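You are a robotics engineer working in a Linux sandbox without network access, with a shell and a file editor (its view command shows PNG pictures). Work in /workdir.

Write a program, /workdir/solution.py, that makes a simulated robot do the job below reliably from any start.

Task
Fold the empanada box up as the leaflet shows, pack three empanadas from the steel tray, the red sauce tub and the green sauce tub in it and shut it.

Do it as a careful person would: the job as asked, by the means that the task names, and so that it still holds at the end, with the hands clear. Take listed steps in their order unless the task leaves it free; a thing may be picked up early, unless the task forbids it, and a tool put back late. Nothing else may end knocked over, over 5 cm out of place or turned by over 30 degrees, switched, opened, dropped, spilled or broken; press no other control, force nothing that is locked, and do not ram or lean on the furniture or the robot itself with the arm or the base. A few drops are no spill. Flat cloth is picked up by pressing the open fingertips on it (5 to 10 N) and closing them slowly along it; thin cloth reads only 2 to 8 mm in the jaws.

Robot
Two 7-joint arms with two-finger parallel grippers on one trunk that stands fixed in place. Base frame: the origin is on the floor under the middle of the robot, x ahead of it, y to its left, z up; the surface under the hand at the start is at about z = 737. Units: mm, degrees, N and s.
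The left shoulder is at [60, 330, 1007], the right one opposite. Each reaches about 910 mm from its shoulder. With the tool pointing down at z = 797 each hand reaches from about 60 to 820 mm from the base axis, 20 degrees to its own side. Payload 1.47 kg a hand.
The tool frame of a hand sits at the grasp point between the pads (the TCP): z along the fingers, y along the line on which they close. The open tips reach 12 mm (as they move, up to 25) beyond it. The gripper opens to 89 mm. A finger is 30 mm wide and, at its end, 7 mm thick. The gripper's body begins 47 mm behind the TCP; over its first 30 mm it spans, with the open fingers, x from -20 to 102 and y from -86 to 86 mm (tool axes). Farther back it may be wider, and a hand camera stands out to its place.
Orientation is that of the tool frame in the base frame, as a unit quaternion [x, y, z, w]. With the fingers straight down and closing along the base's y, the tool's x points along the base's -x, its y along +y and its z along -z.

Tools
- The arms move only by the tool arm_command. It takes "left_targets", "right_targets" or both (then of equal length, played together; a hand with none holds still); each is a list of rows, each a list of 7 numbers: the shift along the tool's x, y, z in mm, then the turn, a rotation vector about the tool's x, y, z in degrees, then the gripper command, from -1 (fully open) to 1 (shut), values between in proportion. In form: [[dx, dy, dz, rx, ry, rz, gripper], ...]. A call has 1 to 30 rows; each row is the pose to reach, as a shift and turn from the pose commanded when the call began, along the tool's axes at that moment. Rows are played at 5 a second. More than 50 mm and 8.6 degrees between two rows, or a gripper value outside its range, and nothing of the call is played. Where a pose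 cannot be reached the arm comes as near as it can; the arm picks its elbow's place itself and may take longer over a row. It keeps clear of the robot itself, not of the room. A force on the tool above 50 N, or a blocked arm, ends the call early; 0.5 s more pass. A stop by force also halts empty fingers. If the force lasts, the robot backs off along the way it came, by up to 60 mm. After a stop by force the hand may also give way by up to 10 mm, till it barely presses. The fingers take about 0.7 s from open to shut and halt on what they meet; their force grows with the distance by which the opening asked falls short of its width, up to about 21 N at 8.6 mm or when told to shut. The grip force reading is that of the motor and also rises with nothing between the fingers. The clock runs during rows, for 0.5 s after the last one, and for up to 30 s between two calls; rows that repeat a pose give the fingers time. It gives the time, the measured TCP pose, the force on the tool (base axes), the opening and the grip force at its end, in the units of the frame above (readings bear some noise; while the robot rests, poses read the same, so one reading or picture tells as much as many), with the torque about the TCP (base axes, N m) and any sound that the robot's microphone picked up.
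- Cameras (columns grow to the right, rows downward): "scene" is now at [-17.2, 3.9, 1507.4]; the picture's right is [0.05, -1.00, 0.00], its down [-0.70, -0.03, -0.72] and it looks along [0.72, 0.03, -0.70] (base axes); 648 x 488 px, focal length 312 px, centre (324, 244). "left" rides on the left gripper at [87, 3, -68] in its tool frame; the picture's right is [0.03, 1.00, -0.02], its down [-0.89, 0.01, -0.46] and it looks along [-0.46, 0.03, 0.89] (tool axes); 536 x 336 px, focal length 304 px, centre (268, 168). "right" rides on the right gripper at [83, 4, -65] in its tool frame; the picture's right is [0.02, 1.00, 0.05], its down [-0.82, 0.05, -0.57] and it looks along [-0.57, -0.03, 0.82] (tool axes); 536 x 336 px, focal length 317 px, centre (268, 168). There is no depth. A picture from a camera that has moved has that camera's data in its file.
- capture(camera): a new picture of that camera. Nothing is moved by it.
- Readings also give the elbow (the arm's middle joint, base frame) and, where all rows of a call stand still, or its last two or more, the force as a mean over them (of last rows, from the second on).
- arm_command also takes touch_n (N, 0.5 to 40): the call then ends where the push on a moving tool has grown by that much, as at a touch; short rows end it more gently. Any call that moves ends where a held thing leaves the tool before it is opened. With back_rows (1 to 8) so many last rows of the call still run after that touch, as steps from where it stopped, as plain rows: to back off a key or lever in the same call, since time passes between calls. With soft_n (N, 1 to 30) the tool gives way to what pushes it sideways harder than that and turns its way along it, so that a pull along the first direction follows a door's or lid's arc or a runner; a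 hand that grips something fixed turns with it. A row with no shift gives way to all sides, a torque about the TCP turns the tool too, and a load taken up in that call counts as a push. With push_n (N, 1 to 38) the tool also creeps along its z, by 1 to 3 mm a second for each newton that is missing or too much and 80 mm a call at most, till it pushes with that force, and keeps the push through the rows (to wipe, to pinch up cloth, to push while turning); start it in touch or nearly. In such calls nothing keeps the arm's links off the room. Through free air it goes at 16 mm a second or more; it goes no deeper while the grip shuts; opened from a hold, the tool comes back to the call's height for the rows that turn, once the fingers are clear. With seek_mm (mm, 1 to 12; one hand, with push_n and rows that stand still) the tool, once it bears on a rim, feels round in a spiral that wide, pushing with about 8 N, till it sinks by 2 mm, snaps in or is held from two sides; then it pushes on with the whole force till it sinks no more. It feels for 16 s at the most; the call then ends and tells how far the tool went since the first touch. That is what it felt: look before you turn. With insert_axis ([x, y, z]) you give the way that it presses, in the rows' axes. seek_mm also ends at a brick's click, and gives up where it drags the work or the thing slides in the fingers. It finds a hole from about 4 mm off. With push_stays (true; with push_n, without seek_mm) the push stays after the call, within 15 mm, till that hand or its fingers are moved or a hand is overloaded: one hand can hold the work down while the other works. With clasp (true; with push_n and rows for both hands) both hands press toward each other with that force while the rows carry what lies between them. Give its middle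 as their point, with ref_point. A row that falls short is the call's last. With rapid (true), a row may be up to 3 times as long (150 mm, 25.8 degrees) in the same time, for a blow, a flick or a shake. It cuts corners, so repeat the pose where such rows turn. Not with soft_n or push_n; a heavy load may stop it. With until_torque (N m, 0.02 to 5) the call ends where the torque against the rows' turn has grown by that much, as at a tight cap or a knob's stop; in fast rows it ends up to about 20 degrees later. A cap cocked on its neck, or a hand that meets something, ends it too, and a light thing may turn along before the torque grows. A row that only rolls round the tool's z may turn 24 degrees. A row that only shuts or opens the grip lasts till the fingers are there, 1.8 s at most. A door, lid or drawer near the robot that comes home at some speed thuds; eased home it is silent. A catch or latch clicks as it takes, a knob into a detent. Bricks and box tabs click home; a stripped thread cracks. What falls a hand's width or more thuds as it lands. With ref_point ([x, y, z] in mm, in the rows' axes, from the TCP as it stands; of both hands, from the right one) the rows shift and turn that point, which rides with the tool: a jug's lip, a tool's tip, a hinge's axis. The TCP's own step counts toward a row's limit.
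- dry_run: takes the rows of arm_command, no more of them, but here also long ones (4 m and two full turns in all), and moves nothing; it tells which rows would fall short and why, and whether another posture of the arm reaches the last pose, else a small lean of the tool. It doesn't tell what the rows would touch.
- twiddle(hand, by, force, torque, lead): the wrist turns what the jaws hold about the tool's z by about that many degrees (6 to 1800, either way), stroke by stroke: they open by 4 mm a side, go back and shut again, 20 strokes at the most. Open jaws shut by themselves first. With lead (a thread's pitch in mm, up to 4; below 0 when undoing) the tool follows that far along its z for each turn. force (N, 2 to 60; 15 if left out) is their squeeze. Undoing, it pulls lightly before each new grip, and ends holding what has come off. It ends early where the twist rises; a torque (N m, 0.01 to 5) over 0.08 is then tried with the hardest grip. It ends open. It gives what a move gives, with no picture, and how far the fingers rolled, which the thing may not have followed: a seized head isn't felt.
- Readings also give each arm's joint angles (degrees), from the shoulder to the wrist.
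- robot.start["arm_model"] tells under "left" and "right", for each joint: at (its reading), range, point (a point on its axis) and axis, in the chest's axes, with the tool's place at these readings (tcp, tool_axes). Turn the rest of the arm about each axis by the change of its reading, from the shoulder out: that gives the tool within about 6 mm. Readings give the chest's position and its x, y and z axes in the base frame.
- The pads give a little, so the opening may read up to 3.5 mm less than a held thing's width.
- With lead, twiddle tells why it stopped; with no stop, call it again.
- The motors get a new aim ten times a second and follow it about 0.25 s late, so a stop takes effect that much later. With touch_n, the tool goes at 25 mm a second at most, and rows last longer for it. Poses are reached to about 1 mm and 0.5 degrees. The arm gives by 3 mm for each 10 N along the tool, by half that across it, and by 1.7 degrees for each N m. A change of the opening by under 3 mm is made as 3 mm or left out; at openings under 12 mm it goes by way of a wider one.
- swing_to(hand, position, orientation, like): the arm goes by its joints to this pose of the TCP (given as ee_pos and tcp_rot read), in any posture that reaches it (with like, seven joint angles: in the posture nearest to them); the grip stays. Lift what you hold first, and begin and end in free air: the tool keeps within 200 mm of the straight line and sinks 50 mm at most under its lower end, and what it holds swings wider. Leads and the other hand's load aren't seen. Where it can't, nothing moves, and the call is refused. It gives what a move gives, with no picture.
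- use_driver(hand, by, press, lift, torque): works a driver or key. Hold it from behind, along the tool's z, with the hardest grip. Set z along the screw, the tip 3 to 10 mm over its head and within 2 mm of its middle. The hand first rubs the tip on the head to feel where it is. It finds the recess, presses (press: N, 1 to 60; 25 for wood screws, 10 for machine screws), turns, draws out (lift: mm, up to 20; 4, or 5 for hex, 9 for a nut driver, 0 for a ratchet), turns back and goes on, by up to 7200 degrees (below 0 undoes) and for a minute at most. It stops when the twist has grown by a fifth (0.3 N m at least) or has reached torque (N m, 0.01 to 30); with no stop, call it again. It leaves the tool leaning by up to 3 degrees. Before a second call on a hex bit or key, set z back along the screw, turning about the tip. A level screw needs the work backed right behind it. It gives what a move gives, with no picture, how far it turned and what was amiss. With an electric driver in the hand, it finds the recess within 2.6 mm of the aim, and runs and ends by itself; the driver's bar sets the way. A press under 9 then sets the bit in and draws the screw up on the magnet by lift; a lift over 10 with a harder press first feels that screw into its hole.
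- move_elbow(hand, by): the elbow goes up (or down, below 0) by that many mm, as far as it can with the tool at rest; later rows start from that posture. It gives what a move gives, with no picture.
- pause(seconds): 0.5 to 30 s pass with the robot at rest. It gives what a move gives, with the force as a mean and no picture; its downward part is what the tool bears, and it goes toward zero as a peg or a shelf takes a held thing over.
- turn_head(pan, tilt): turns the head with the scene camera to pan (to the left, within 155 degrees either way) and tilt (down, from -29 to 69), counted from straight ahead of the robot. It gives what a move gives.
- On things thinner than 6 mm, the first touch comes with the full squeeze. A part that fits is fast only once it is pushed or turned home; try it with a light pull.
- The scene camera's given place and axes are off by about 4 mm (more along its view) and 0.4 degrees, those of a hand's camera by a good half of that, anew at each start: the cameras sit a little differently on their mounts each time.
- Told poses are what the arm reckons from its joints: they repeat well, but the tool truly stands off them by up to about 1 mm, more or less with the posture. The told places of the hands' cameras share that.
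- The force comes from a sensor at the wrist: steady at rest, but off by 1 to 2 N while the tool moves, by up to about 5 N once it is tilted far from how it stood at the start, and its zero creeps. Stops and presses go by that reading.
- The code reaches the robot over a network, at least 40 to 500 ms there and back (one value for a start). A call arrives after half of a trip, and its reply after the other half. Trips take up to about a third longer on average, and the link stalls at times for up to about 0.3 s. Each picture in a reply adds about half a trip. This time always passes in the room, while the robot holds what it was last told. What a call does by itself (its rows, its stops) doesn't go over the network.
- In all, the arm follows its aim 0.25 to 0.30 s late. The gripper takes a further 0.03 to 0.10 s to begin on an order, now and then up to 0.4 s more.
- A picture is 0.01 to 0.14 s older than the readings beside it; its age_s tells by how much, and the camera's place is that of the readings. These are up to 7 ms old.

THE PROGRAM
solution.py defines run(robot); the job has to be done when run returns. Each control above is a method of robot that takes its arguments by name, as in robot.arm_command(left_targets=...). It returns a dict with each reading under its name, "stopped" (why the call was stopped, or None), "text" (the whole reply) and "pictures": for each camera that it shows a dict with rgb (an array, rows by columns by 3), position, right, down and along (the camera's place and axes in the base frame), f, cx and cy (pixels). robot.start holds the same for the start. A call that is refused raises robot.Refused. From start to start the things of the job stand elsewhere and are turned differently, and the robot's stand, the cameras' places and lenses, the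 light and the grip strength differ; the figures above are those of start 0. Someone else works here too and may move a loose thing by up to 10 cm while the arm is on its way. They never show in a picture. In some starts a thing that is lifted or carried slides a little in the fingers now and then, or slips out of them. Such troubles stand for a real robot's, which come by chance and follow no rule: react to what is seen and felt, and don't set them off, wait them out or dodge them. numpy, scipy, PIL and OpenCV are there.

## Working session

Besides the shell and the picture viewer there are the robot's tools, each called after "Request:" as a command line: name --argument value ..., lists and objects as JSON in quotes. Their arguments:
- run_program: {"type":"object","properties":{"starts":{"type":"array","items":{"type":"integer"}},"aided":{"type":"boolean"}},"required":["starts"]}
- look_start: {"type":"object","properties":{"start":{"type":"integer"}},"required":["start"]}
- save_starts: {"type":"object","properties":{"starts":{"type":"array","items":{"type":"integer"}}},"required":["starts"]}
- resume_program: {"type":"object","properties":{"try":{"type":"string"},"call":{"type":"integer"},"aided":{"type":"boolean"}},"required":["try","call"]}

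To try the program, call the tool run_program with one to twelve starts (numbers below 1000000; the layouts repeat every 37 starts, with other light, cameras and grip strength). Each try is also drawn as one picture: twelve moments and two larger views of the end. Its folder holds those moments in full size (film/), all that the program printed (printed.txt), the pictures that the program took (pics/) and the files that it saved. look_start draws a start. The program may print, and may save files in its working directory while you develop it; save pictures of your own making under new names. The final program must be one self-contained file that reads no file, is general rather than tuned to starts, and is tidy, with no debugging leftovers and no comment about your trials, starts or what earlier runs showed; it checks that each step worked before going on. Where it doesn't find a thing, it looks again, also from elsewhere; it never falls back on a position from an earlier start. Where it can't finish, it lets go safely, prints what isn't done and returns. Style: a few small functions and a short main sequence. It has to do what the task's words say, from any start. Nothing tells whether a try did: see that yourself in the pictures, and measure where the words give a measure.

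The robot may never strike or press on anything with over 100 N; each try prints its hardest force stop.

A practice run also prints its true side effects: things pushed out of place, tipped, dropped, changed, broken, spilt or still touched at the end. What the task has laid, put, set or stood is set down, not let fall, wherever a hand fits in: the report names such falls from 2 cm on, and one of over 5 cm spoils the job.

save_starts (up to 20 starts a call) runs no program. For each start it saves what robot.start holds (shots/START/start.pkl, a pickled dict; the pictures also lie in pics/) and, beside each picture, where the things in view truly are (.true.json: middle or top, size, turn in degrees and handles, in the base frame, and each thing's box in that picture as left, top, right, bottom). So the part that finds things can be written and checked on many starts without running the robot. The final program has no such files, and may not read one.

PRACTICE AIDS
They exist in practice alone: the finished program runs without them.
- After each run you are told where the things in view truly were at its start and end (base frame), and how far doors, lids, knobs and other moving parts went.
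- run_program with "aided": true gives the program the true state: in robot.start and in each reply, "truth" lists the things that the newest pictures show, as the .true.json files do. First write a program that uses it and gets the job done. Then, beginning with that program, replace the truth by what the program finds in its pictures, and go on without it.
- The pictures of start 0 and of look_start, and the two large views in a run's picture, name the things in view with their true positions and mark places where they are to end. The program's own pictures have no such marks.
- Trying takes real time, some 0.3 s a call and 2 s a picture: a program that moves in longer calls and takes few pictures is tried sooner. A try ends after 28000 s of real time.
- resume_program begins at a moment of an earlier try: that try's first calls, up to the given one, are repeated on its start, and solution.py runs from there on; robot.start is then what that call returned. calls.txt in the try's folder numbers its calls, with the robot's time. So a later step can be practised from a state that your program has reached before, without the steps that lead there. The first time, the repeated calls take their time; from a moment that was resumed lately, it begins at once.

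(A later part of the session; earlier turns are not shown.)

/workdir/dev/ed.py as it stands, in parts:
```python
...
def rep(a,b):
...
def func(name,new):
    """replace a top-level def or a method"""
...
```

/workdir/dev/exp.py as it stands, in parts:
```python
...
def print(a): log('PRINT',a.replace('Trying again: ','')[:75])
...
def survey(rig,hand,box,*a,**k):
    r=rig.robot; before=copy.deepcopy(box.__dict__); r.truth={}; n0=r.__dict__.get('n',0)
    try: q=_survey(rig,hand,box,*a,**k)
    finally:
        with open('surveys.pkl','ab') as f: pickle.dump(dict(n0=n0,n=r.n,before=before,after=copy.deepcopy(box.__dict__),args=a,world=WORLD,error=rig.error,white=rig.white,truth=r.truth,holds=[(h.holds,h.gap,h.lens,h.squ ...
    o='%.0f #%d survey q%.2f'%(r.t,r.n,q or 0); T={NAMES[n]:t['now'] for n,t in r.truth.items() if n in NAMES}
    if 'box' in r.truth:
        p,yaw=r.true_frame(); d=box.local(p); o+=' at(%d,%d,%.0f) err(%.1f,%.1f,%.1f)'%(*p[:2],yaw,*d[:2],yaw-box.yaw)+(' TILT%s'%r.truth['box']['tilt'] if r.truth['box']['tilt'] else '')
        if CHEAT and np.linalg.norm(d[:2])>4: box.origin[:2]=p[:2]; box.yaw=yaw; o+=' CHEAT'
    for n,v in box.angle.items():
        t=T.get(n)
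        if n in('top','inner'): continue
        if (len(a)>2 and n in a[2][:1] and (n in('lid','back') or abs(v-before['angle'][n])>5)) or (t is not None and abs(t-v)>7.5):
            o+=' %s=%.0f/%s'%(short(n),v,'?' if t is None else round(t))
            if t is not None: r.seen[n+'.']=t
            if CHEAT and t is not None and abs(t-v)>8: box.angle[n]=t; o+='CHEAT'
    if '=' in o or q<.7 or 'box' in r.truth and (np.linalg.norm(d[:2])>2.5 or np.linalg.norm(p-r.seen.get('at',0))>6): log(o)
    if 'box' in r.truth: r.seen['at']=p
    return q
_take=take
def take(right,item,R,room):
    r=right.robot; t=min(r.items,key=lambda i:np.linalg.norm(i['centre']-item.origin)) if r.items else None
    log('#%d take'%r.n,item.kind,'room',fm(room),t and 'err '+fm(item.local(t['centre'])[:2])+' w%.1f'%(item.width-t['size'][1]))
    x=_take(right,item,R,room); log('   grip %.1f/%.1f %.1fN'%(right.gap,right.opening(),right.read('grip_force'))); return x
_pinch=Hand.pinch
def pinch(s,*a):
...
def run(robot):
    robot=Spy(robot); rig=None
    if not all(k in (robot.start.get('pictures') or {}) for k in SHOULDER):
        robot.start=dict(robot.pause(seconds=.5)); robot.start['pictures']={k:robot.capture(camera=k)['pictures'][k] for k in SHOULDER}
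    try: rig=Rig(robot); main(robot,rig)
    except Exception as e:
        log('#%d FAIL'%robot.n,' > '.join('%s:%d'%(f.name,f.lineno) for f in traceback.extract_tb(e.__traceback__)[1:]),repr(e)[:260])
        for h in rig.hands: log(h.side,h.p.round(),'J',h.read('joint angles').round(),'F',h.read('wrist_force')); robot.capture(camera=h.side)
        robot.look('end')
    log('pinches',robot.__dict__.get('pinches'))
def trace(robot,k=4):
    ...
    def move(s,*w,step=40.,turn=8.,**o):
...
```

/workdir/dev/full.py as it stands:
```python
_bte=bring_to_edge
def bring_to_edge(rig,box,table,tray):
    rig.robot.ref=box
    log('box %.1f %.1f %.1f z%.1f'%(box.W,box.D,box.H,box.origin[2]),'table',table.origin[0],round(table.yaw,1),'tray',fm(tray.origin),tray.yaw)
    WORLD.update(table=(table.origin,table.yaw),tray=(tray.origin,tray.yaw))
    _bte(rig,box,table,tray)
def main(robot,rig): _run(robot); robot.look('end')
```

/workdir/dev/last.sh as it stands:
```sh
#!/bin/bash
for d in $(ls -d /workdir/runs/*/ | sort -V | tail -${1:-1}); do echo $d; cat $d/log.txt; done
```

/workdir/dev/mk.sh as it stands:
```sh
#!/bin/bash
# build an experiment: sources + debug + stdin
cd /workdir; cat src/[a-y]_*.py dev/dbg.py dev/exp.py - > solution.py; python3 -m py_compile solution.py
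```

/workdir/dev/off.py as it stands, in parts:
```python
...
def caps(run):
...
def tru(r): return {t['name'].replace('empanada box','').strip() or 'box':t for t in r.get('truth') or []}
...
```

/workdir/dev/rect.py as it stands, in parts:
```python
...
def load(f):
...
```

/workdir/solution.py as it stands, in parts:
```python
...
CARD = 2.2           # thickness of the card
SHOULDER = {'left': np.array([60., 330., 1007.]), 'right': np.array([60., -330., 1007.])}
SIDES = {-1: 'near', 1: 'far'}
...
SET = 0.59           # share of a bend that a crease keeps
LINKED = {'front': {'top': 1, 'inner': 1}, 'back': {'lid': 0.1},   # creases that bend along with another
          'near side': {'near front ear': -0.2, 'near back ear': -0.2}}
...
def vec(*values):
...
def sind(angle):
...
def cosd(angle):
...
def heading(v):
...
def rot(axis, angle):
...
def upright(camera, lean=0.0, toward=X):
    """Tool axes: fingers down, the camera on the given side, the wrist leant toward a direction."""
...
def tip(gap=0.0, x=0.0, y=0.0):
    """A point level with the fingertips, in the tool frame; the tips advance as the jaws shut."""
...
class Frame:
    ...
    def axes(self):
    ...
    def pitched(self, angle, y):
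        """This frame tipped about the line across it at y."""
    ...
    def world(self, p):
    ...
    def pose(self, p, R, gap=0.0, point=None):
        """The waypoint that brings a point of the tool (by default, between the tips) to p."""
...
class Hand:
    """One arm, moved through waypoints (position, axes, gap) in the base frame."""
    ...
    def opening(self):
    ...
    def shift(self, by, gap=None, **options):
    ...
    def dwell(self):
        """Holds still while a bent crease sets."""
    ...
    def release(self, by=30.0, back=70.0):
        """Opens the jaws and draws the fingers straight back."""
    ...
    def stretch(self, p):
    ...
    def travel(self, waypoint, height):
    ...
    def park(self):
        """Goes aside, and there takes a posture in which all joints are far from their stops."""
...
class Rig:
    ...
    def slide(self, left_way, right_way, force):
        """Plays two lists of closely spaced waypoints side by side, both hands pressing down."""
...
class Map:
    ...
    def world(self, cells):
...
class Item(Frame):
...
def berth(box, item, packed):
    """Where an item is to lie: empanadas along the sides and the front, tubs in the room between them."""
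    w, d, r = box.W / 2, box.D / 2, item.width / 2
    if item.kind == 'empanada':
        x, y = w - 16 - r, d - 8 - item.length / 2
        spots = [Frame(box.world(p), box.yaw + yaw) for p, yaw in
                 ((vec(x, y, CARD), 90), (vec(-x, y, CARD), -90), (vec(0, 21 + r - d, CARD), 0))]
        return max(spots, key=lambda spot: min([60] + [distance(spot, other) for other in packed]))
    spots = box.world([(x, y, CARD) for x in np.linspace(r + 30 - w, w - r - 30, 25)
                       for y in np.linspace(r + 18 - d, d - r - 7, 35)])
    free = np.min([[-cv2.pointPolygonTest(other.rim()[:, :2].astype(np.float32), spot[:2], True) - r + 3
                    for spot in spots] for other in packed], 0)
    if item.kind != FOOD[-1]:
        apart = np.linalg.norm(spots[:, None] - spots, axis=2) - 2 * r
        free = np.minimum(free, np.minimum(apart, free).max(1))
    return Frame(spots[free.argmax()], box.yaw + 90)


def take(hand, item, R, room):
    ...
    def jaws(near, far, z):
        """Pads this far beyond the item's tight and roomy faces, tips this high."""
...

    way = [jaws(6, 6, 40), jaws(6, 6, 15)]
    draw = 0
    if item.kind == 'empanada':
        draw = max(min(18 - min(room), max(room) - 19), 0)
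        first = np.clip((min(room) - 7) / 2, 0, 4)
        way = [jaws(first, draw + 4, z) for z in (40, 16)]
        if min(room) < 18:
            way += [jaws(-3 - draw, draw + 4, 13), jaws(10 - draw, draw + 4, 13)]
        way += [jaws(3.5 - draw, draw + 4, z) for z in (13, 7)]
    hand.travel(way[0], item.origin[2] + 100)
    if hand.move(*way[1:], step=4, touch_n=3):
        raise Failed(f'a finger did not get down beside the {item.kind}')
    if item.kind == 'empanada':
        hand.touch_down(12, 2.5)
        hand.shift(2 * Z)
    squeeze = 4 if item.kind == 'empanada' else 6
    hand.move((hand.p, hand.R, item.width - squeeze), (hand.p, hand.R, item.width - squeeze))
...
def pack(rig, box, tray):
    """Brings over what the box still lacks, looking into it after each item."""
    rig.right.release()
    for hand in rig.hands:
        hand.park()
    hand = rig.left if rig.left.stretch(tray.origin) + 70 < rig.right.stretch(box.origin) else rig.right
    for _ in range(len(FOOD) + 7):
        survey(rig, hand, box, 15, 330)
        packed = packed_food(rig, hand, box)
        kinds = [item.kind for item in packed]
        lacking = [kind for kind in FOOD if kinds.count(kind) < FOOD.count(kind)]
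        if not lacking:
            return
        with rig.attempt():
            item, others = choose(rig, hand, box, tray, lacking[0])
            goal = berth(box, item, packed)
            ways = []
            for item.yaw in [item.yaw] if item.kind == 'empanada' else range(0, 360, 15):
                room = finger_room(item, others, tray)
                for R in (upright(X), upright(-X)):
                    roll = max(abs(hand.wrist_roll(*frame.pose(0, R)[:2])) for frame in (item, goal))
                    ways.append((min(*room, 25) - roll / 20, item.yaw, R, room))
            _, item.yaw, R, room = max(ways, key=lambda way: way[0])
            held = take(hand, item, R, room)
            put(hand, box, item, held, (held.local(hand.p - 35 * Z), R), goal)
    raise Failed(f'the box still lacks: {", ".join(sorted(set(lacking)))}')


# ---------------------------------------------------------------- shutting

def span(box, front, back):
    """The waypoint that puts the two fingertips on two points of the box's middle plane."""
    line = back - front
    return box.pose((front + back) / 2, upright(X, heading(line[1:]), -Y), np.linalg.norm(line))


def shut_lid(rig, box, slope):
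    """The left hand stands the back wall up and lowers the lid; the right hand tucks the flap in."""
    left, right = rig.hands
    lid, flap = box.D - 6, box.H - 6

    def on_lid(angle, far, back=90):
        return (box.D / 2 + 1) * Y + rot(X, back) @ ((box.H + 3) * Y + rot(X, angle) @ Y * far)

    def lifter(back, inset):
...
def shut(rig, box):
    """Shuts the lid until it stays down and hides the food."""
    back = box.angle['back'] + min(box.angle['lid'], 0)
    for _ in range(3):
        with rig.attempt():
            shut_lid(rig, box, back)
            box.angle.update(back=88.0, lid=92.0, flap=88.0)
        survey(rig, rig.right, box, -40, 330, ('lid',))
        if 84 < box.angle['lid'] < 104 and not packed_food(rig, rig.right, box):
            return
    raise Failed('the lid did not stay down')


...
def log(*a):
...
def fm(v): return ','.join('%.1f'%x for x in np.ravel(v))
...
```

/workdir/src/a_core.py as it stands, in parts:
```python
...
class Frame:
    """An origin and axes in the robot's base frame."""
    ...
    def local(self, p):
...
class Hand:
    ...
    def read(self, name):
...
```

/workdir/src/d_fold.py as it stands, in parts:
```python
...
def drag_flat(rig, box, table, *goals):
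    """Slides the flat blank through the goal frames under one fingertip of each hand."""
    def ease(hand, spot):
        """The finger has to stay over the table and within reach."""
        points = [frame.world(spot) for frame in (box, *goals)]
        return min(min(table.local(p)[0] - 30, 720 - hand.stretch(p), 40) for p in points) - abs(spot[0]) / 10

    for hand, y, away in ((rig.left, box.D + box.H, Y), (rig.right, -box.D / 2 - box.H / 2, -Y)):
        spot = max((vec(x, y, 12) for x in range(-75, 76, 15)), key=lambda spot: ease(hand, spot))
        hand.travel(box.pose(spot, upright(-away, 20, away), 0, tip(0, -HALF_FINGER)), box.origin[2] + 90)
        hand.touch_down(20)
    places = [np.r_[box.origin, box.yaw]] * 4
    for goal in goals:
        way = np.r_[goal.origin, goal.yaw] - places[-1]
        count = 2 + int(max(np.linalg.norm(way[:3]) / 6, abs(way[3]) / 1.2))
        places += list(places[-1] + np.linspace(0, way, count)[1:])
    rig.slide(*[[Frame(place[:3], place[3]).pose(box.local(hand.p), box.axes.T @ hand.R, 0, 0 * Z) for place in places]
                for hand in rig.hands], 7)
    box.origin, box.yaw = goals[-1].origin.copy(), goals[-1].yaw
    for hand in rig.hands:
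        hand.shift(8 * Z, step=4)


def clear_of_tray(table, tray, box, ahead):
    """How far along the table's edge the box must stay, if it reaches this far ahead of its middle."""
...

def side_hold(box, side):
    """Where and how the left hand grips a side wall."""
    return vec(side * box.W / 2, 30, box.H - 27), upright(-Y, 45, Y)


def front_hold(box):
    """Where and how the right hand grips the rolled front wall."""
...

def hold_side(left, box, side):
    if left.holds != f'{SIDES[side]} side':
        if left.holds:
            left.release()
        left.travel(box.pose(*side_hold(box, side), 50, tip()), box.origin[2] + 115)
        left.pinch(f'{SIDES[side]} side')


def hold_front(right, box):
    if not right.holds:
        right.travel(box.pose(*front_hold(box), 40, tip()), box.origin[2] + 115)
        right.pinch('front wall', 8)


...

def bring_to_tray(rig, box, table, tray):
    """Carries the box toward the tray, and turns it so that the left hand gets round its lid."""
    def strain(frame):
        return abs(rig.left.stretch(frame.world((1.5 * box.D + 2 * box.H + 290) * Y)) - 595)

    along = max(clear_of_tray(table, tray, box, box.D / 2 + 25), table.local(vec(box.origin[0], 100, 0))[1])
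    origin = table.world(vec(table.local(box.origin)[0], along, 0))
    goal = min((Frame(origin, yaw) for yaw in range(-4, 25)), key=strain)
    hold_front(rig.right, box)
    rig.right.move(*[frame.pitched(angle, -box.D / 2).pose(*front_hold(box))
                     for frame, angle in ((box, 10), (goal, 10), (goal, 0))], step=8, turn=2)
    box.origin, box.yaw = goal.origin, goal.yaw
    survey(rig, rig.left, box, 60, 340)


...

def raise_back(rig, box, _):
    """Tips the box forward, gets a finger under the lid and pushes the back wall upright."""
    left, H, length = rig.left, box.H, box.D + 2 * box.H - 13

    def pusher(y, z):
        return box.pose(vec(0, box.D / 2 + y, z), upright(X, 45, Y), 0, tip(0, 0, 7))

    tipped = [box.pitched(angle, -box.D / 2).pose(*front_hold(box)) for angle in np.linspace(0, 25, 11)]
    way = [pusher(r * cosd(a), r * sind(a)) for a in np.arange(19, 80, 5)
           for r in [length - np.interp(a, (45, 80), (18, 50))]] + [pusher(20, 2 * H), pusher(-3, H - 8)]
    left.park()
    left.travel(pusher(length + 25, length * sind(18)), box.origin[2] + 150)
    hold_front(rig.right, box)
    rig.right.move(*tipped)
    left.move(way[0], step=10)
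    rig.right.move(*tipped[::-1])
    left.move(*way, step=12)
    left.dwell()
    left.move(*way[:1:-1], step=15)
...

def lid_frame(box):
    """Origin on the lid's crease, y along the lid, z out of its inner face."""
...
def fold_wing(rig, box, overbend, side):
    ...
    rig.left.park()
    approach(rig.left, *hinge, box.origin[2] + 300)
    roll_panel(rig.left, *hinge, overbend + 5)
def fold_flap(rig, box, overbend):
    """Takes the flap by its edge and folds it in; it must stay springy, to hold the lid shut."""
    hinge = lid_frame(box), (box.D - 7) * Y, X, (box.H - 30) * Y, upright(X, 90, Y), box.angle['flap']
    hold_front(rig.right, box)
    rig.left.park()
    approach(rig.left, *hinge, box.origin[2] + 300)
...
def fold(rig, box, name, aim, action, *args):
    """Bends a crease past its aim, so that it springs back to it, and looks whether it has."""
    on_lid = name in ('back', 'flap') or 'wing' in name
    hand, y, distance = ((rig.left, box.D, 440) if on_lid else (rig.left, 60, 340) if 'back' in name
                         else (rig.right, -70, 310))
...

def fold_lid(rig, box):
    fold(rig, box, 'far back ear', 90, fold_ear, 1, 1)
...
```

Request:
resume_program --try "064_start8" --call 207 --aided true

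```text
start 8: the program ran to its end; ended at 570 s after 60 calls; force stops 0; side effects: eb box front is still touched; eb box inner is still touched; picture: runs/065_start8/film.png
truly, at the start (base frame, mm): empanada box middle [432.0, 319.0, 734.0], turned 19.0 degrees; empanada middle [499.0, -57.0, 751.0], turned -72.0 degrees; empanada box inside top [432.0, 320.0, 735.0], turned 19.0 degrees; empanada middle [440.0, -97.0, 751.0], turned 110.0 degrees; empanada middle [361.0, -97.0, 751.0], turned 124.0 degrees; sauce tub middle [572.0, -132.0, 752.0], turned -146.0 degrees; sauce tub middle [565.0, -18.0, 752.0], turned -107.0 degrees; steel tray middle [469.0, -91.0, 739.0], turned 101.0 degrees; empanada box front wall middle [473.0, 198.0, 734.0], turned to -0.0 degrees (shut 90.0, open 0.0); empanada box right side middle [554.0, 360.0, 734.0], turned to 0.0 degrees (shut 90.0, open 0.0); empanada box wall top middle [483.0, 168.0, 734.0], turned to -0.0 degrees (shut 90.0, open 0.0); empanada box left side middle [310.0, 278.0, 734.0], turned to 0.0 degrees (shut 90.0, open 0.0); empanada box back wall middle [391.0, 441.0, 734.0], turned to -0.0 degrees (shut 90.0, open 0.0); empanada box right front ear middle [594.0, 243.0, 734.0], turned to -0.0 degrees (shut 90.0, open 0.0); empanada box inner wall middle [493.0, 138.0, 734.0], turned to -0.0 degrees (shut 90.0, open 0.0); empanada box left front ear middle [350.0, 160.0, 734.0], turned to -0.0 degrees (shut 90.0, open 0.0)
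truly, at the end (base frame, mm): empanada box middle [365.0, 160.0, 767.0], turned 4.0 degrees; empanada middle [499.0, -57.0, 751.0], turned -72.0 degrees; empanada box inside top [365.0, 161.0, 768.0], turned 4.0 degrees; empanada middle [440.0, -97.0, 751.0], turned 110.0 degrees; empanada middle [361.0, -97.0, 751.0], turned 124.0 degrees; sauce tub middle [572.0, -132.0, 752.0], turned -146.0 degrees; sauce tub middle [565.0, -18.0, 752.0], turned -107.0 degrees; empanada box inner wall middle [372.0, 62.0, 763.0], turned to 92.2 degrees (shut 90.0, open 0.0); empanada box front wall middle [372.0, 57.0, 761.0], turned to 89.6 degrees (shut 90.0, open 0.0); empanada box wall top middle [373.0, 50.0, 790.0], turned to 88.3 degrees (shut 90.0, open 0.0); empanada box left side middle [266.0, 143.0, 795.0], turned to 89.9 degrees (shut 90.0, open 0.0); empanada box right side middle [465.0, 158.0, 795.0], turned to 90.0 degrees (shut 90.0, open 0.0); empanada box right lid wing middle [466.0, 419.0, 785.0], turned to 0.5 degrees (shut 90.0, open 0.0); steel tray middle [469.0, -91.0, 739.0], turned 101.0 degrees; empanada box lid flap middle [337.0, 525.0, 772.0], turned to 1.1 degrees (shut 90.0, open 0.0); empanada box left back ear middle [289.0, 236.0, 827.0], turned to 90.3 degrees (shut 90.0, open 0.0)
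truly, parts that move: empanada box front wall turns from 90 (shut) to 0 (open) degrees: -0 at the start, -9.7 to 90.4 on the way, 89.6 at the end; empanada box right side turns from 90 (shut) to 0 (open) degrees: 0 at the start, 0 to 143.8 on the way, 90 at the end; empanada box wall top turns from 90 (shut) to 0 (open) degrees: -0 at the start, -3.1 to 91.7 on the way, 88.3 at the end; empanada box left side turns from 90 (shut) to 0 (open) degrees: 0 at the start, 0 to 151.7 on the way, 89.9 at the end; empanada box back wall turns from 90 (shut) to 0 (open) degrees: -0 at the start, -24.6 to 90.4 on the way, -23.9 at the end; empanada box right front ear turns from 90 (shut) to 0 (open) degrees: -0 at the start, -3.9 to 146.2 on the way, 89.6 at the end; empanada box inner wall turns from 90 (shut) to 0 (open) degrees: -0 at the start, -2.4 to 101.6 on the way, 92.2 at the end; empanada box left front ear turns from 90 (shut) to 0 (open) degrees: -0 at the start, -33.7 to 147.4 on the way, 89.6 at the end
```

```bash
cd /workdir && dev/last.sh | cut -c1-170
```

```text
/workdir/runs/065_start8/
start [None, None, None, None, None] 0
wait [None, None, None, None, None] 0
wait [None, None, None, None, None] 0
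10 [None, None, None, None, None] 10
20 [-12.8, -2.3, None, None, None] 19
30 [None, -2.3, None, None, None] 30
40 [None, -2.3, None, None, 0.4] 40
20 [-24.6, -2.4, None, None, None] 20
0 [None, None, None, None, None] 0
20 [-23.9, -2.3, None, None, None] 20
558 #260 survey q0.90 at(365,161,4) err(-0.4,-12.5,-0.3) TILT20 back=-24/-24
570 #264 l 143.9,387.6,11.2 F -0.9,0.2,0.3 g56 row 8 (left hand): the arm was blocked (forearm on something out the left forearm leant on something, up to 15 N bw=-24 box
#264 FAIL main:1412 > fold_wing:1009 > approach:886 > travel:230 > move:186 Failed('the left hand could not go on: stopped in row 8 (left hand): the arm was blocked (fore
left [482. 532. 910.] J [-93. 101.  72.  79.  16. 104. -15.] F [-0.9  0.   0.3]
right [372.  57. 769.] J [-28.  66.  75. 128. -78.  44.  89.] F [-0.6  1.3  2.7]
570 #267 look end 
pinches None
```

```bash
cd /workdir && python3 -c "
import pickle; m=pickle.load(open('/workdir/shots/0/start.pkl','rb'))['arm_model']['left']
print(m.keys() if isinstance(m,dict) else '')
for j in m['joints']: print(j)
print(m['tcp'])"; cat dev/t_leaf.py | tail -8; python3 dev/t_leaf.py | cut -c1-200
```

```text
dict_keys(['at', 'range', 'point', 'axis', 'slides', 'tcp', 'tool_axes'])
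    x,y=np.meshgrid(np.arange(650,-330,-3.),np.arange(850,-450,-3.),indexing='ij')
    im=pick(v.rgb,v.project(table.world(np.stack([x,y,0*x],-1)))).astype('u1').copy()
    px=lambda p:(int((850-p[1])/3),int((650-p[0])/3))
    for d in (0,400,500): cv2.line(im,px((d,850)),px((d,-450)),(255,0,0),1)
    for h,r in(('left',290),('right',705)): cv2.circle(im,px(table.local(SHOULDER[h])),int(r/3),(0,0,255),1)
    cv2.putText(im,run[4:],(5,20),0,.6,(0,0,0),2); ims.append(im[:260])
    print(run,box.origin,round(box.yaw),vec(box.W,box.D,box.H),table.origin[0],round(table.yaw),tray.origin,tray.yaw)
montage(ims,3)
046_start0 [545.6 221.8 737. ] -10 [208.1 188.7  55.6] 366.0 11 [ 614.  -185.4  745. ] -18
043_start1 [518.7 199.5 737. ] -44 [209.  200.5  56.2] 275.0 -10 [ 473.1 -200.   745. ] -36
043_start2 [555.4 210.8 737. ] 21 [190.9 190.   57.6] 342.0 11 [ 535.5 -131.   745. ] 24
043_start4 [496.8 174.5 737. ] -10 [201.6 206.   51.2] 289.0 -7 [ 490.5 -126.5  745. ] -15
043_start5 [428.2 418.6 737. ] -12 [229.9 175.4  48.8] 293.0 11 [493.2   4.4 745. ] -39
043_start6 [471.9 259.7 737. ] 14 [223.  176.4  54.6] 238.0 1 [454.7 -81.  745. ] 36
043_start8 [422.7 318.9 737. ] 19 [198.6 196.1  58.1] 221.0 1 [468.4 -88.4 745. ] 12
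043_start10 [551.5 115.5 737. ] 35 [231.5 183.4  57.4] 352.0 -9 [ 560.1 -249.5  745. ] -81
043_start11 [550.4 155.6 737. ] -10 [226.6 176.3  52.1] 280.0 -11 [ 424.7 -149.6  745. ] -3Traceback (most recent call last):
  File "<string>", line 4, in <module>
    for j in m['joints']: print(j)
             ~^^^^^^^^^^
KeyError: 'joints'
```

```bash
cd /workdir && python3 -c "
import pickle,numpy as np; m=pickle.load(open('/workdir/shots/0/start.pkl','rb'))['arm_model']['left']
print(np.round(m['range']).tolist())"; cat > /tmp/t.py <<'EOF'
exec(open('dev/off.py').read())
L=pickle.load(open('dev/layouts.pkl','rb')); done=set()
for f in sorted(glob.glob('runs/0[46][134]_start*/caps.pkl')):
    run=f.split('/')[1]; s=int(run[9:])
    if s in done or s not in L: continue
    for c in caps(run):
        t=tru(c[2]).get('box leaflet')
        if t:
            table=Frame(L[s][1]['origin'],L[s][1]['yaw']); print(s,table.local(t['centre']),t['size'],round(t['yaw']+90-table.yaw),t.get('tilt'),t.get('foot_top_z')); done.add(s); break
EOF
python3 /tmp/t.py
```

```text
[[-175.0, 175.0], [-116.0, 118.0], [-175.0, 175.0], [-3.0, 181.0], [-175.0, 175.0], [-95.0, 178.0], [-175.0, 175.0]]
1 [582.3 155.3 133. ] [420.0, 193.0, 265.0] -13 0 [739.0, 1004.0]
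2 [526.4 176.2 133. ] [420.0, 193.0, 265.0] -5 0 [730.0, 996.0]
8 [517.3 292.4 132. ] [420.0, 193.0, 265.0] -1 0 [733.0, 998.0]
10 [550.9 182.4 133. ] [420.0, 193.0, 265.0] -12 0 [734.0, 1000.0]
```

View /workdir/pics/a.png

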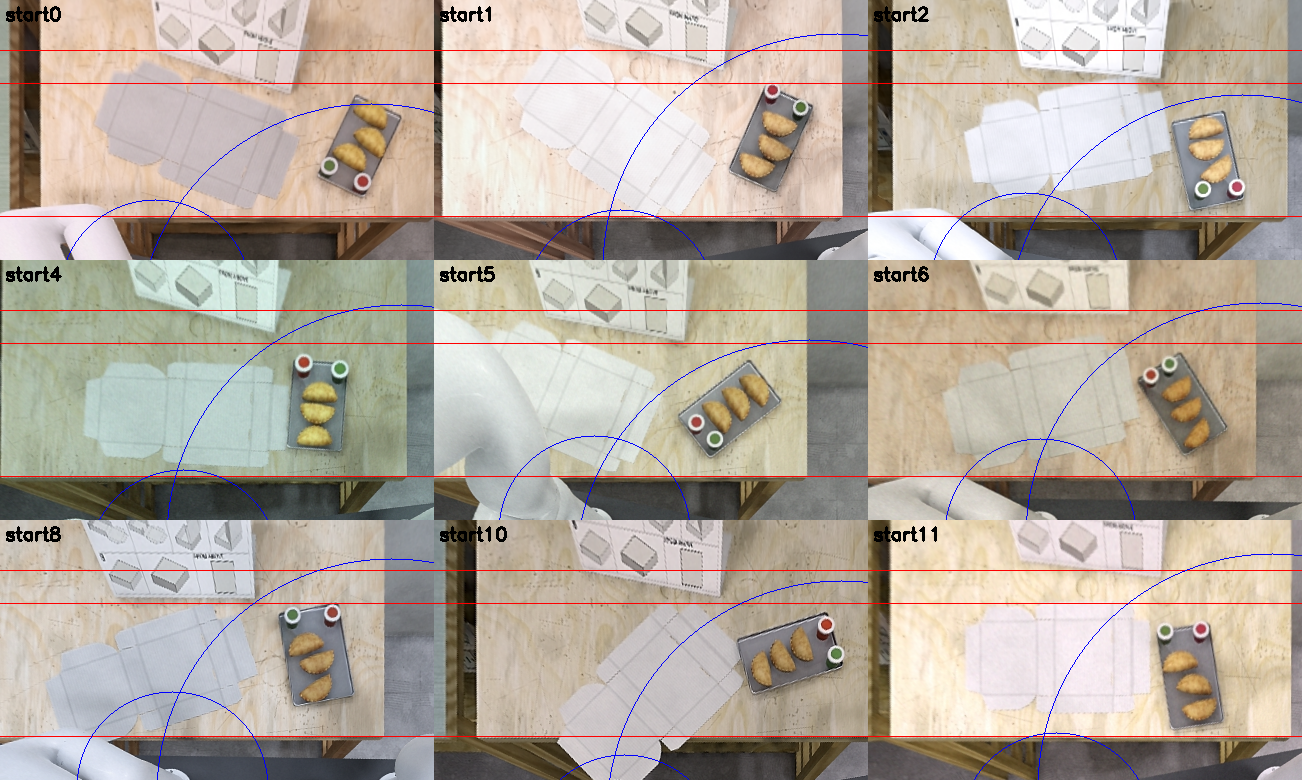

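```bash
cd /workdir && cp -r src /tmp/src_before_standing && cat > /tmp/e.py <<'EOF'
exec(open('dev/ed.py').read())
rep("'back': {'lid': 0.1}","'back': {'lid': 0.9}")
func('bring_to_tray','''
def carry(rig, box, table, tray, *wrists):
    """Carries the box as near to the right arm as lets the left wrist reach these points of the box frame."""
    def merit(frame):
        left = np.linalg.norm(frame.world([(0, box.D / 2 + 130, 290), *wrists]) - SHOULDER['left'], axis=1)
        spare = min(*(left - 290), *(670 - left), 700 - rig.right.stretch(frame.world(-box.D / 2 * Y)), 25)
        return spare - (rig.right.stretch(frame.origin) + abs(frame.yaw - table.yaw)) / 10

    nearest = max(clear_of_tray(table, tray, box, box.D / 2 + 25), table.local(vec(450, 70, 0))[1])
    goal = max((Frame(table.world(vec(box.W / 2 + x, nearest + y, 0)), table.yaw + turn)
                for x in (20, 45, 70) for y in range(0, 300, 15) for turn in range(-12, 19, 6)), key=merit)
    hold_front(rig.right, box)
    rig.right.move(*[frame.pitched(angle, -box.D / 2).pose(*front_hold(box))
                     for frame, angle in ((box, 8), (goal, 8), (goal, 0))], step=8, turn=2)
    box.origin, box.yaw = goal.origin, goal.yaw
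    survey(rig, rig.left, box, 80, 440)
''')
func('side_hold','''
def side_hold(box, side, end=1):
    """Where and how a hand grips a side wall from the back (end 1) or from the front (end -1)."""
    return vec(side * box.W / 2, 30 * end, box.H - 27), upright(-end * Y, 45, end * Y)
''')
func('hold_side','''
def hold_side(hand, box, side):
    hold(hand, box, f'{SIDES[side]} side', side_hold(box, side, 1 if hand.side == 'left' else -1))
''')
func('hold_front','''
def hold_front(right, box):
    hold(right, box, 'front wall', front_hold(box), 8)
''')
rep('''def hold_side(hand''','''def hold(hand, box, wall, grip, thickest=4):
    if hand.holds != wall:
        if hand.holds:
            hand.release()
        hand.travel(box.pose(*grip, 46, tip()), box.origin[2] + 115)
        hand.pinch(wall, thickest)


def hold_side(hand''')
func('span','')
func('raise_back','''
def on_lid(box, angle, far):
    """A point of the lid's middle line, with the back wall upright and the lid bent by the angle."""
    return vec(0, box.D / 2 + 1, box.H + 3) + rot(X, angle) @ Z * far


def span(box, front, back):
    """The waypoint that puts the two fingertips on two points of the box's middle plane."""
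    line = back - front
    return box.pose((front + back) / 2, upright(X, heading(line[1:]), -Y), np.linalg.norm(line))


def straddle(box, angle, off=0.0):
    """One finger on the back wall, the other on the lid."""
    low = np.interp(angle, (36, 90), (14, 24))
    far = np.sqrt(80 ** 2 - (low * sind(angle)) ** 2) - low * cosd(angle)
    return span(box, on_lid(box, angle, far) + off * Y, on_lid(box, 0, -low) + off * Y)


def behind(box, angle, far):
    """The backs of the shut fingers on an arc round the back wall's crease."""
    return box.pose(box.D / 2 * Y + rot(X, angle) @ Y * far, upright(X, 45, Y), 0, tip(0, 0, 7))


def stand_back_up(left, box, length):
    """Lifts the lid from behind and pushes the back wall upright."""
    left.move(*[behind(box, angle, length - np.interp(angle, (45, 80), (18, 50))) for angle in range(19, 85, 5)],
              straddle(box, 28, 45), straddle(box, 28), step=11)


def block_front(right, box):
    """Sets the shut fingers before the front wall, so that the box cannot slide."""
    stop = box.pose(vec(0, -box.D / 2 - 2, box.H - 12), upright(X, 55, -Y), 0, tip(0, 0, -7))
    right.travel((stop[0] - 25 * box.axes[:, 1], *stop[1:]), box.origin[2] + 130)
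    right.move(stop, step=8)


def raise_back(rig, box, _):
    """Tips the box to get a finger under the lid, then creases back wall and lid; an uncreased lid sinks back."""
    (left, right), length = rig.hands, box.D + 2 * box.H - 13
    tipped = [box.pitched(angle, -box.D / 2).pose(*front_hold(box)) for angle in np.linspace(0, 25, 11)]
    bend = [straddle(box, angle) for angle in range(36, 73, 3)]
    left.park()
    left.travel(behind(box, 17, length + 40), box.origin[2] + 150)
    hold_front(right, box)
    right.move(*tipped)
    left.move(behind(box, 19, length - 18), step=10)
    right.move(*tipped[::-1])
    stand_back_up(left, box, length)
    right.release(20, 55)
    block_front(right, box)
    left.move(*bend)
    left.dwell()
    left.move(*bend[::-1], straddle(box, 36, 130), step=7)
''')
rep('''upright(X, 90, Y), box.angle['flap']
    hold_front(rig.right, box)
''','''upright(X, 90, Y), box.angle['flap']
    hold_side(rig.right, box, -1)
''')
rep("hinge = lid_frame(box), (box.D - 7) * Y, X,","hinge = lid_frame(box), vec(25, box.D - 7, 0), X,")
s=open('src/d_fold.py').read().replace("*hinge, box.origin[2] + 300)","*hinge, box.origin[2] + 340)"); open('src/d_fold.py','w').write(s)
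rep("((rig.left, box.D, 440) if on_lid","((rig.left, 80, 440) if on_lid")
func('fold_lid','''
def fold_lid(rig, box, table, tray):
    carry(rig, box, table, tray, (box.W / 2, box.D / 2 + 190, 230), (0, 1.5 * box.D + 2 * box.H + 190, 300))
    fold(rig, box, 'far back ear', 90, fold_ear, 1, 1)
    fold(rig, box, 'back', 38, raise_back)
    carry(rig, box, table, tray, *box.local(lid_frame(box).world([(s * (box.W / 2 + 42), 415, 0) for s in SIDES])))
    for side in (1, -1):
        fold(rig, box, f'{SIDES[side]} wing', 90, fold_wing, side)
    fold(rig, box, 'flap', 55, fold_flap)
    carry(rig, box, table, tray, (0, 1.5 * box.D + box.H + 200, 300))
    rig.right.release()
''')
rep('''    rig.right.release()
    for hand in rig.hands:
        hand.park()
    hand = rig.left if rig.left.stretch(tray.origin) + 70 < rig.right.stretch(box.origin) else rig.right
''','''    for hand in rig.hands:
        hand.park()
    hand = rig.left if rig.right.stretch(box.origin) > max(700, rig.left.stretch(tray.origin) + 70) else rig.right
''')
rep("along the sides and the front, tubs","along the sides and the back, tubs")
rep("x, y = w - 16 - r, d - 8 - item.length / 2","x, y = w - 16 - r, 17 + item.length / 2 - d")
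rep("(vec(0, 21 + r - d, CARD), 0))]","(vec(0, d - 11 - r, CARD), 180))]")
rep('''            way += [jaws(-3 - draw, draw + 4, 13), jaws(10 - draw, draw + 4, 13)]
        way += [jaws(3.5 - draw, draw + 4, z) for z in (13, 7)]''','''            way += [jaws(near, draw + 4, z) for near, z in ((-3 - draw, 13), (first, 13), (first, 8), (-1 - draw, 7))]
        way += [jaws(3.5 - draw, draw + 4, 7)]''')
func('shut_lid','''
def shut_lid(rig, box):
    """The left hand stands the back wall up and lowers the lid; the right hand tucks the flap in."""
    (left, right), lid, flap = rig.hands, box.D - 6, box.H - 6

    def cup(height, inset):
        """One finger holds the lid's edge at this height over the walls, the other bends the flap."""
        angle = np.degrees(np.arccos(height / lid))
        edge = on_lid(box, angle, lid)
        down = np.sqrt(max((flap - 14) ** 2 - (edge[1] + box.D / 2 - inset) ** 2, 0))
        return span(box, vec(0, inset - box.D / 2, max(edge[2] - down, box.H + 11)), on_lid(box, angle, lid - 28))

    for hand in rig.hands:
        hand.park()
    block_front(right, box)
    left.travel(behind(box, 19, box.H + lid + 30), box.origin[2] + 300)
    stand_back_up(left, box, box.H + lid)
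    left.move(*[straddle(box, angle) for angle in range(30, 73, 3)])
    right.shift(-50 * box.axes[:, 1])
    right.travel(cup(flap + 35, -22), box.origin[2] + box.H + 130)
    right.move(*[cup(*at) for at in ((flap + 12, -14), (flap + 12, -8), (flap + 12, 2), (flap + 12, 16), (flap, 15),
                                     (flap - 15, 11), (15, 6), (10, -15), (-1, -15))], step=5, turn=4)
    right.dwell()
    right.shift(50 * Z, step=8)
    left.release(0)
    left.park()
''')
rep("""    back = box.angle['back'] + min(box.angle['lid'], 0)
""","")
rep("shut_lid(rig, box, back)","shut_lid(rig, box)")
rep("shutting\n\n\n\n\ndef shut_lid","shutting\n\ndef shut_lid")
s=open('dev/exp.py').read()
a=s.index("    log('#%d take'"); b=s.index("_pinch=Hand.pinch")
s=s[:a]+'''    n=r.n
    try: x=_take(right,item,R,room)
    except Failed:
        log('#%d take'%n,item.kind,'room',fm(room),t and 'err '+fm(item.local(t['centre'])[:2])+' w%.1f'%(item.width-t['size'][1]),'tip',fm(item.local(right.p+right.R@tip(right.opening()))),right.opening()-item.width,(right.reply['stopped'] or '')[:20],fm(right.read('wrist_force'))); raise
    r.__dict__.setdefault('pinches',[]).append('%.0fN'%right.read('grip_force')); return x
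'''+s[b:]
s=s.replace("log('pinches',robot.__dict__.get('pinches'))","log('pinches',*robot.__dict__.get('pinches',[]))")
s=s.replace("if (len(a)>2 and n in a[2][:1] and (n in('lid','back') or","if (n in('back','lid') and t is not None and abs(t-r.seen.get(n+'.',0))>3) or (len(a)>2 and n in a[2][:1] and (n in('lid','back') or")
open('dev/exp.py','w').write(s)
EOF
python3 /tmp/e.py && dev/mk.sh < dev/full.py && python3 -m pyflakes solution.py 2>/dev/null | head -5
```

```text
(no output)
```

Request:
run_program --starts '[3,5,8]' --aided true

```text
start 3: the program ran to its end; ended at 400 s after 175 calls; force stops 0; side effects: eb box front is still touched; eb box inner is still touched; picture: runs/066_start3/film.png
truly, at the start (base frame, mm): empanada box middle [612.0, 233.0, 735.0], turned -7.0 degrees; empanada middle [523.0, -111.0, 753.0], turned -6.0 degrees; empanada box inside top [612.0, 235.0, 736.0], turned -7.0 degrees; empanada middle [506.0, -247.0, 753.0], turned 175.0 degrees; empanada middle [529.0, -177.0, 753.0], turned -175.0 degrees; sauce tub middle [587.0, -59.0, 753.0], turned -43.0 degrees; sauce tub middle [502.0, -42.0, 753.0], turned 96.0 degrees; empanada box left side middle [469.0, 252.0, 735.0], turned to 0.0 degrees (shut 90.0, open 0.0); empanada box left front ear middle [453.0, 125.0, 735.0], turned to -0.0 degrees (shut 90.0, open 0.0); steel tray middle [522.0, -155.0, 739.0], turned 172.0 degrees; empanada box left back ear middle [486.0, 376.0, 735.0], turned to 0.0 degrees (shut 90.0, open 0.0); empanada box front wall middle [596.0, 108.0, 735.0], turned to -0.0 degrees (shut 90.0, open 0.0); empanada box wall top middle [592.0, 77.0, 735.0], turned to -0.0 degrees (shut 90.0, open 0.0); empanada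 box inner wall middle [588.0, 47.0, 735.0], turned to -0.0 degrees (shut 90.0, open 0.0); empanada box back wall middle [628.0, 359.0, 735.0], turned to -0.0 degrees (shut 90.0, open 0.0); empanada box left lid wing middle [511.0, 503.0, 735.0], turned to 0.0 degrees (shut 90.0, open 0.0)
truly, at the end (base frame, mm): empanada box middle [561.0, 255.0, 735.0], turned -12.0 degrees; empanada middle [523.0, -111.0, 753.0], turned -6.0 degrees; empanada box inside top [561.0, 257.0, 736.0], turned -12.0 degrees; empanada middle [506.0, -247.0, 753.0], turned 175.0 degrees; empanada middle [529.0, -177.0, 753.0], turned -175.0 degrees; sauce tub middle [587.0, -59.0, 753.0], turned -43.0 degrees; sauce tub middle [502.0, -42.0, 753.0], turned 96.0 degrees; empanada box inner wall middle [541.0, 163.0, 764.0], turned to 92.5 degrees (shut 90.0, open 0.0); empanada box front wall middle [540.0, 159.0, 763.0], turned to 89.6 degrees (shut 90.0, open 0.0); empanada box wall top middle [540.0, 161.0, 791.0], turned to 88.0 degrees (shut 90.0, open 0.0); empanada box right front ear middle [622.0, 143.0, 763.0], turned to 89.6 degrees (shut 90.0, open 0.0); empanada box right side middle [674.0, 231.0, 763.0], turned to 90.1 degrees (shut 90.0, open 0.0); empanada box left side middle [448.0, 280.0, 763.0], turned to 90.0 degrees (shut 90.0, open 0.0); empanada box left back ear middle [497.0, 368.0, 763.0], turned to 89.5 degrees (shut 90.0, open 0.0); empanada box back wall middle [588.0, 379.0, 735.0], turned to 0.0 degrees (shut 90.0, open 0.0); empanada box right back ear middle [701.0, 353.0, 763.0], turned to -1.4 degrees (shut 90.0, open 0.0)
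truly, parts that move: empanada box left side turns from 90 (shut) to 0 (open) degrees: 0 at the start, 0 to 154.9 on the way, 90 at the end; empanada box left front ear turns from 90 (shut) to 0 (open) degrees: -0 at the start, -47.7 to 146.7 on the way, 89.6 at the end; empanada box left back ear turns from 90 (shut) to 0 (open) degrees: 0 at the start, -47.9 to 151 on the way, 89.5 at the end; empanada box front wall turns from 90 (shut) to 0 (open) degrees: -0 at the start, -10 to 90.5 on the way, 89.6 at the end; empanada box wall top turns from 90 (shut) to 0 (open) degrees: -0 at the start, -3.3 to 93.1 on the way, 88 at the end; empanada box inner wall turns from 90 (shut) to 0 (open) degrees: -0 at the start, -2.7 to 101.4 on the way, 92.5 at the end; empanada box back wall turns from 90 (shut) to 0 (open) degrees: -0 at the start, -1.2 to 9.8 on the way, 0 at the end; empanada box left lid wing turns from 90 (shut) to 0 (open) degrees: 0 at the start, 0 to 0 on the way, 0 at the end

start 5: the program ran to its end; ended at 375 s after 178 calls; force stops 0; side effects: eb box front is still touched; eb box inner is still touched; picture: runs/066_start5/film.png
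truly, at the start (base frame, mm): empanada box middle [426.0, 419.0, 734.0], turned -11.0 degrees; empanada middle [517.0, -15.0, 753.0], turned -134.0 degrees; empanada box inside top [426.0, 420.0, 735.0], turned -11.0 degrees; empanada middle [467.0, 32.0, 753.0], turned -128.0 degrees; empanada middle [568.0, -61.0, 753.0], turned -127.0 degrees; sauce tub middle [419.0, 91.0, 753.0], turned 116.0 degrees; sauce tub middle [383.0, 29.0, 753.0], turned -111.0 degrees; steel tray middle [494.0, 5.0, 739.0], turned -130.0 degrees; empanada box front wall middle [403.0, 308.0, 734.0], turned to -0.0 degrees (shut 90.0, open 0.0); empanada box back wall middle [448.0, 529.0, 734.0], turned to -0.0 degrees (shut 90.0, open 0.0); empanada box left side middle [288.0, 447.0, 734.0], turned to 0.0 degrees (shut 90.0, open 0.0); empanada box wall top middle [398.0, 282.0, 734.0], turned to -0.0 degrees (shut 90.0, open 0.0); empanada box right side middle [563.0, 391.0, 734.0], turned to 0.0 degrees (shut 90.0, open 0.0); empanada box inner wall middle [393.0, 256.0, 734.0], turned to -0.0 degrees (shut 90.0, open 0.0); empanada box left front ear middle [265.0, 332.0, 734.0], turned to -0.0 degrees (shut 90.0, open 0.0); empanada box left back ear middle [311.0, 556.0, 734.0], turned to 0.0 degrees (shut 90.0, open 0.0)
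truly, at the end (base frame, mm): empanada box middle [358.0, 381.0, 734.0], turned 9.0 degrees; empanada middle [517.0, -15.0, 753.0], turned -134.0 degrees; empanada box inside top [358.0, 382.0, 735.0], turned 9.0 degrees; empanada middle [467.0, 32.0, 753.0], turned -128.0 degrees; empanada middle [568.0, -61.0, 753.0], turned -127.0 degrees; sauce tub middle [419.0, 91.0, 753.0], turned 116.0 degrees; sauce tub middle [383.0, 29.0, 753.0], turned -111.0 degrees; empanada box inner wall middle [371.0, 298.0, 759.0], turned to 92.5 degrees (shut 90.0, open 0.0); empanada box front wall middle [372.0, 294.0, 759.0], turned to 89.6 degrees (shut 90.0, open 0.0); empanada box wall top middle [372.0, 296.0, 783.0], turned to 88.1 degrees (shut 90.0, open 0.0); empanada box left side middle [244.0, 363.0, 759.0], turned to 89.6 degrees (shut 90.0, open 0.0); empanada box right side middle [472.0, 399.0, 759.0], turned to 90.1 degrees (shut 90.0, open 0.0); empanada box left back ear middle [257.0, 452.0, 758.0], turned to 89.3 degrees (shut 90.0, open 0.0); empanada box back wall middle [341.0, 492.0, 734.0], turned to 0.0 degrees (shut 90.0, open 0.0); empanada box right back ear middle [456.0, 509.0, 758.0], turned to -1.4 degrees (shut 90.0, open 0.0); empanada box lid middle [324.0, 600.0, 734.0], turned to 0.0 degrees (shut 90.0, open 0.0)
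truly, parts that move: empanada box front wall turns from 90 (shut) to 0 (open) degrees: -0 at the start, -11.4 to 90.5 on the way, 89.6 at the end; empanada box back wall turns from 90 (shut) to 0 (open) degrees: -0 at the start, -1.2 to 10 on the way, 0 at the end; empanada box left side turns from 90 (shut) to 0 (open) degrees: 0 at the start, 0 to 149.9 on the way, 89.6 at the end; empanada box wall top turns from 90 (shut) to 0 (open) degrees: -0 at the start, -4.9 to 101.2 on the way, 88.1 at the end; empanada box right side turns from 90 (shut) to 0 (open) degrees: 0 at the start, -0.1 to 143.9 on the way, 90.1 at the end; empanada box inner wall turns from 90 (shut) to 0 (open) degrees: -0 at the start, -4.2 to 105.3 on the way, 92.5 at the end; empanada box left front ear turns from 90 (shut) to 0 (open) degrees: -0 at the start, -27.7 to 147.5 on the way, 89.6 at the end; empanada box left back ear turns from 90 (shut) to 0 (open) degrees: 0 at the start, -27.7 to 150.9 on the way, 89.3 at the end

start 8: the program ran to its end; ended at 361 s after 175 calls; force stops 0; side effects: eb box front is still touched; eb box inner is still touched; picture: runs/066_start8/film.png
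truly, at the start (base frame, mm): empanada box middle [432.0, 319.0, 734.0], turned 19.0 degrees; empanada middle [499.0, -57.0, 751.0], turned -72.0 degrees; empanada box inside top [432.0, 320.0, 735.0], turned 19.0 degrees; empanada middle [440.0, -97.0, 751.0], turned 110.0 degrees; empanada middle [361.0, -97.0, 751.0], turned 124.0 degrees; sauce tub middle [572.0, -132.0, 752.0], turned -146.0 degrees; sauce tub middle [565.0, -18.0, 752.0], turned -107.0 degrees; steel tray middle [469.0, -91.0, 739.0], turned 101.0 degrees; empanada box front wall middle [473.0, 198.0, 734.0], turned to -0.0 degrees (shut 90.0, open 0.0); empanada box right side middle [554.0, 360.0, 734.0], turned to 0.0 degrees (shut 90.0, open 0.0); empanada box wall top middle [483.0, 168.0, 734.0], turned to -0.0 degrees (shut 90.0, open 0.0); empanada box left side middle [310.0, 278.0, 734.0], turned to 0.0 degrees (shut 90.0, open 0.0); empanada box back wall middle [391.0, 441.0, 734.0], turned to -0.0 degrees (shut 90.0, open 0.0); empanada box right front ear middle [594.0, 243.0, 734.0], turned to -0.0 degrees (shut 90.0, open 0.0); empanada box inner wall middle [493.0, 138.0, 734.0], turned to -0.0 degrees (shut 90.0, open 0.0); empanada box left front ear middle [350.0, 160.0, 734.0], turned to -0.0 degrees (shut 90.0, open 0.0)
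truly, at the end (base frame, mm): empanada box middle [354.0, 364.0, 734.0], turned 2.0 degrees; empanada middle [499.0, -57.0, 751.0], turned -72.0 degrees; empanada box inside top [354.0, 365.0, 735.0], turned 2.0 degrees; empanada middle [440.0, -97.0, 751.0], turned 110.0 degrees; empanada middle [361.0, -97.0, 751.0], turned 124.0 degrees; empanada box inner wall middle [357.0, 270.0, 764.0], turned to 92.2 degrees (shut 90.0, open 0.0); empanada box front wall middle [357.0, 265.0, 763.0], turned to 89.8 degrees (shut 90.0, open 0.0); empanada box wall top middle [357.0, 267.0, 792.0], turned to 88.3 degrees (shut 90.0, open 0.0); empanada box right front ear middle [429.0, 270.0, 763.0], turned to 89.6 degrees (shut 90.0, open 0.0); empanada box right side middle [453.0, 367.0, 763.0], turned to 90.1 degrees (shut 90.0, open 0.0); empanada box left side middle [254.0, 361.0, 763.0], turned to 89.9 degrees (shut 90.0, open 0.0); empanada box left back ear middle [281.0, 458.0, 763.0], turned to 90.2 degrees (shut 90.0, open 0.0); empanada box back wall middle [350.0, 492.0, 734.0], turned to 0.0 degrees (shut 90.0, open 0.0); empanada box right back ear middle [450.0, 493.0, 763.0], turned to -1.4 degrees (shut 90.0, open 0.0); empanada box lid middle [346.0, 617.0, 734.0], turned to -0.0 degrees (shut 90.0, open 0.0); empanada box left lid wing middle [226.0, 617.0, 734.0], turned to 0.2 degrees (shut 90.0, open 0.0)
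truly, parts that move: empanada box front wall turns from 90 (shut) to 0 (open) degrees: -0 at the start, -9.1 to 90.4 on the way, 89.8 at the end; empanada box right side turns from 90 (shut) to 0 (open) degrees: 0 at the start, 0 to 144 on the way, 90.1 at the end; empanada box wall top turns from 90 (shut) to 0 (open) degrees: -0 at the start, -3.1 to 93 on the way, 88.3 at the end; empanada box left side turns from 90 (shut) to 0 (open) degrees: 0 at the start, 0 to 150.5 on the way, 89.9 at the end; empanada box back wall turns from 90 (shut) to 0 (open) degrees: -0 at the start, -1.3 to 9.8 on the way, 0 at the end; empanada box right front ear turns from 90 (shut) to 0 (open) degrees: -0 at the start, -4.3 to 146.8 on the way, 89.6 at the end; empanada box inner wall turns from 90 (shut) to 0 (open) degrees: -0 at the start, -2.4 to 103.8 on the way, 92.2 at the end; empanada box left front ear turns from 90 (shut) to 0 (open) degrees: -0 at the start, -28.3 to 147.9 on the way, 89.6 at the end
```

```bash
cd /workdir && dev/last.sh 3 | cut -c1-190 | head -90
```

```text
/workdir/runs/066_start3/
box 231.3 196.8 56.0 z734.5 table 351.0 -13.0 tray 525.6,-146.2,742.5 84
109 #49 survey q0.98 at(570,253,-12) err(-0.8,0.1,0.2)
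#172 FAIL main:1418 > run:1285 NameError("name 'bring_to_tray' is not defined")
left [ 410.  213. 1046.] J [  71.  -30.  -41.  124.  -20.   80. -143.] F [0. 0. 0.]
right [ 430. -172. 1075.] J [  66.  -19.  -35.  115.  -11.   81. -147.] F [0. 0. 0.]
396 #175 look end box(561,255,735)y-12 t0 fw=90 iw=92 lbe=90 lfe=90 ls=90 rbe=-1 rfe=90 rs=90 wt=88
pinches 2.2 2.2 2.2 6.5 6.5
/workdir/runs/066_start5/
box 231.0 175.7 48.6 z732.8 table 291.0 11.6 tray 494.4,5.3,740.8 -39
102 #51 survey q0.94 at(372,381,5) err(-0.0,0.5,0.2)
121 #64 survey q0.95 at(365,382,8) err(1.0,0.1,-0.1)
249 #120 survey q0.93 at(362,382,8) err(1.0,0.3,-0.4) nfe=93/87
306 #144 r -1.1,-75.9,35.7 F -0.8,-0.1,1.8 g25 row 8 (right hand): the held thing left the tool; the commanded  bw=-1 box(358,382,734)y8 t0 fw=90 iw=52 lfe=90 ls=90 rbe=-2 rfe=90 rlw=1 rs=90
#175 FAIL main:1418 > run:1285 NameError("name 'bring_to_tray' is not defined")
left [ 406.  419. 1075.] J [-56. -29.  32. 122.  15.  84. 151.] F [0. 0. 0.]
right [ 461.  -40. 1020.] J [  24.    3.   12.  104.   -1.   72. -144.] F [0. 0. 0.]
372 #178 look end bw=0 box(358,381,734)y9 t0 iw=92 lbe=89 rbe=-1 wt=88
pinches 2.1 2.1 2.1 6.5 6.5
/workdir/runs/066_start8/
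box 199.5 197.8 58.3 z732.8 table 226.0 1.0 tray 472.7,-90.0,740.8 12
100 #50 survey q0.93 at(363,357,4) err(0.3,-0.5,0.4)
118 #63 survey q0.92 at(359,362,2) err(1.0,-0.3,0.2)
#172 FAIL main:1418 > run:1285 NameError("name 'bring_to_tray' is not defined")
left [ 444.  296. 1032.] J [  86.  -47.  -58.  122.  -39.   88. -140.] F [0. 0. 0.]
right [ 485. -118. 1015.] J [  21.   -0.    6.  110.    0.   71. -154.] F [0. 0. 0.]
359 #175 look end box(354,364,734)y2 t0 fw=90 iw=92 lbe=90 lfe=90 ls=90 rbe=-1 rfe=90 rs=90 wt=88
pinches 1.9 1.9 1.9 6.5 6.5
```

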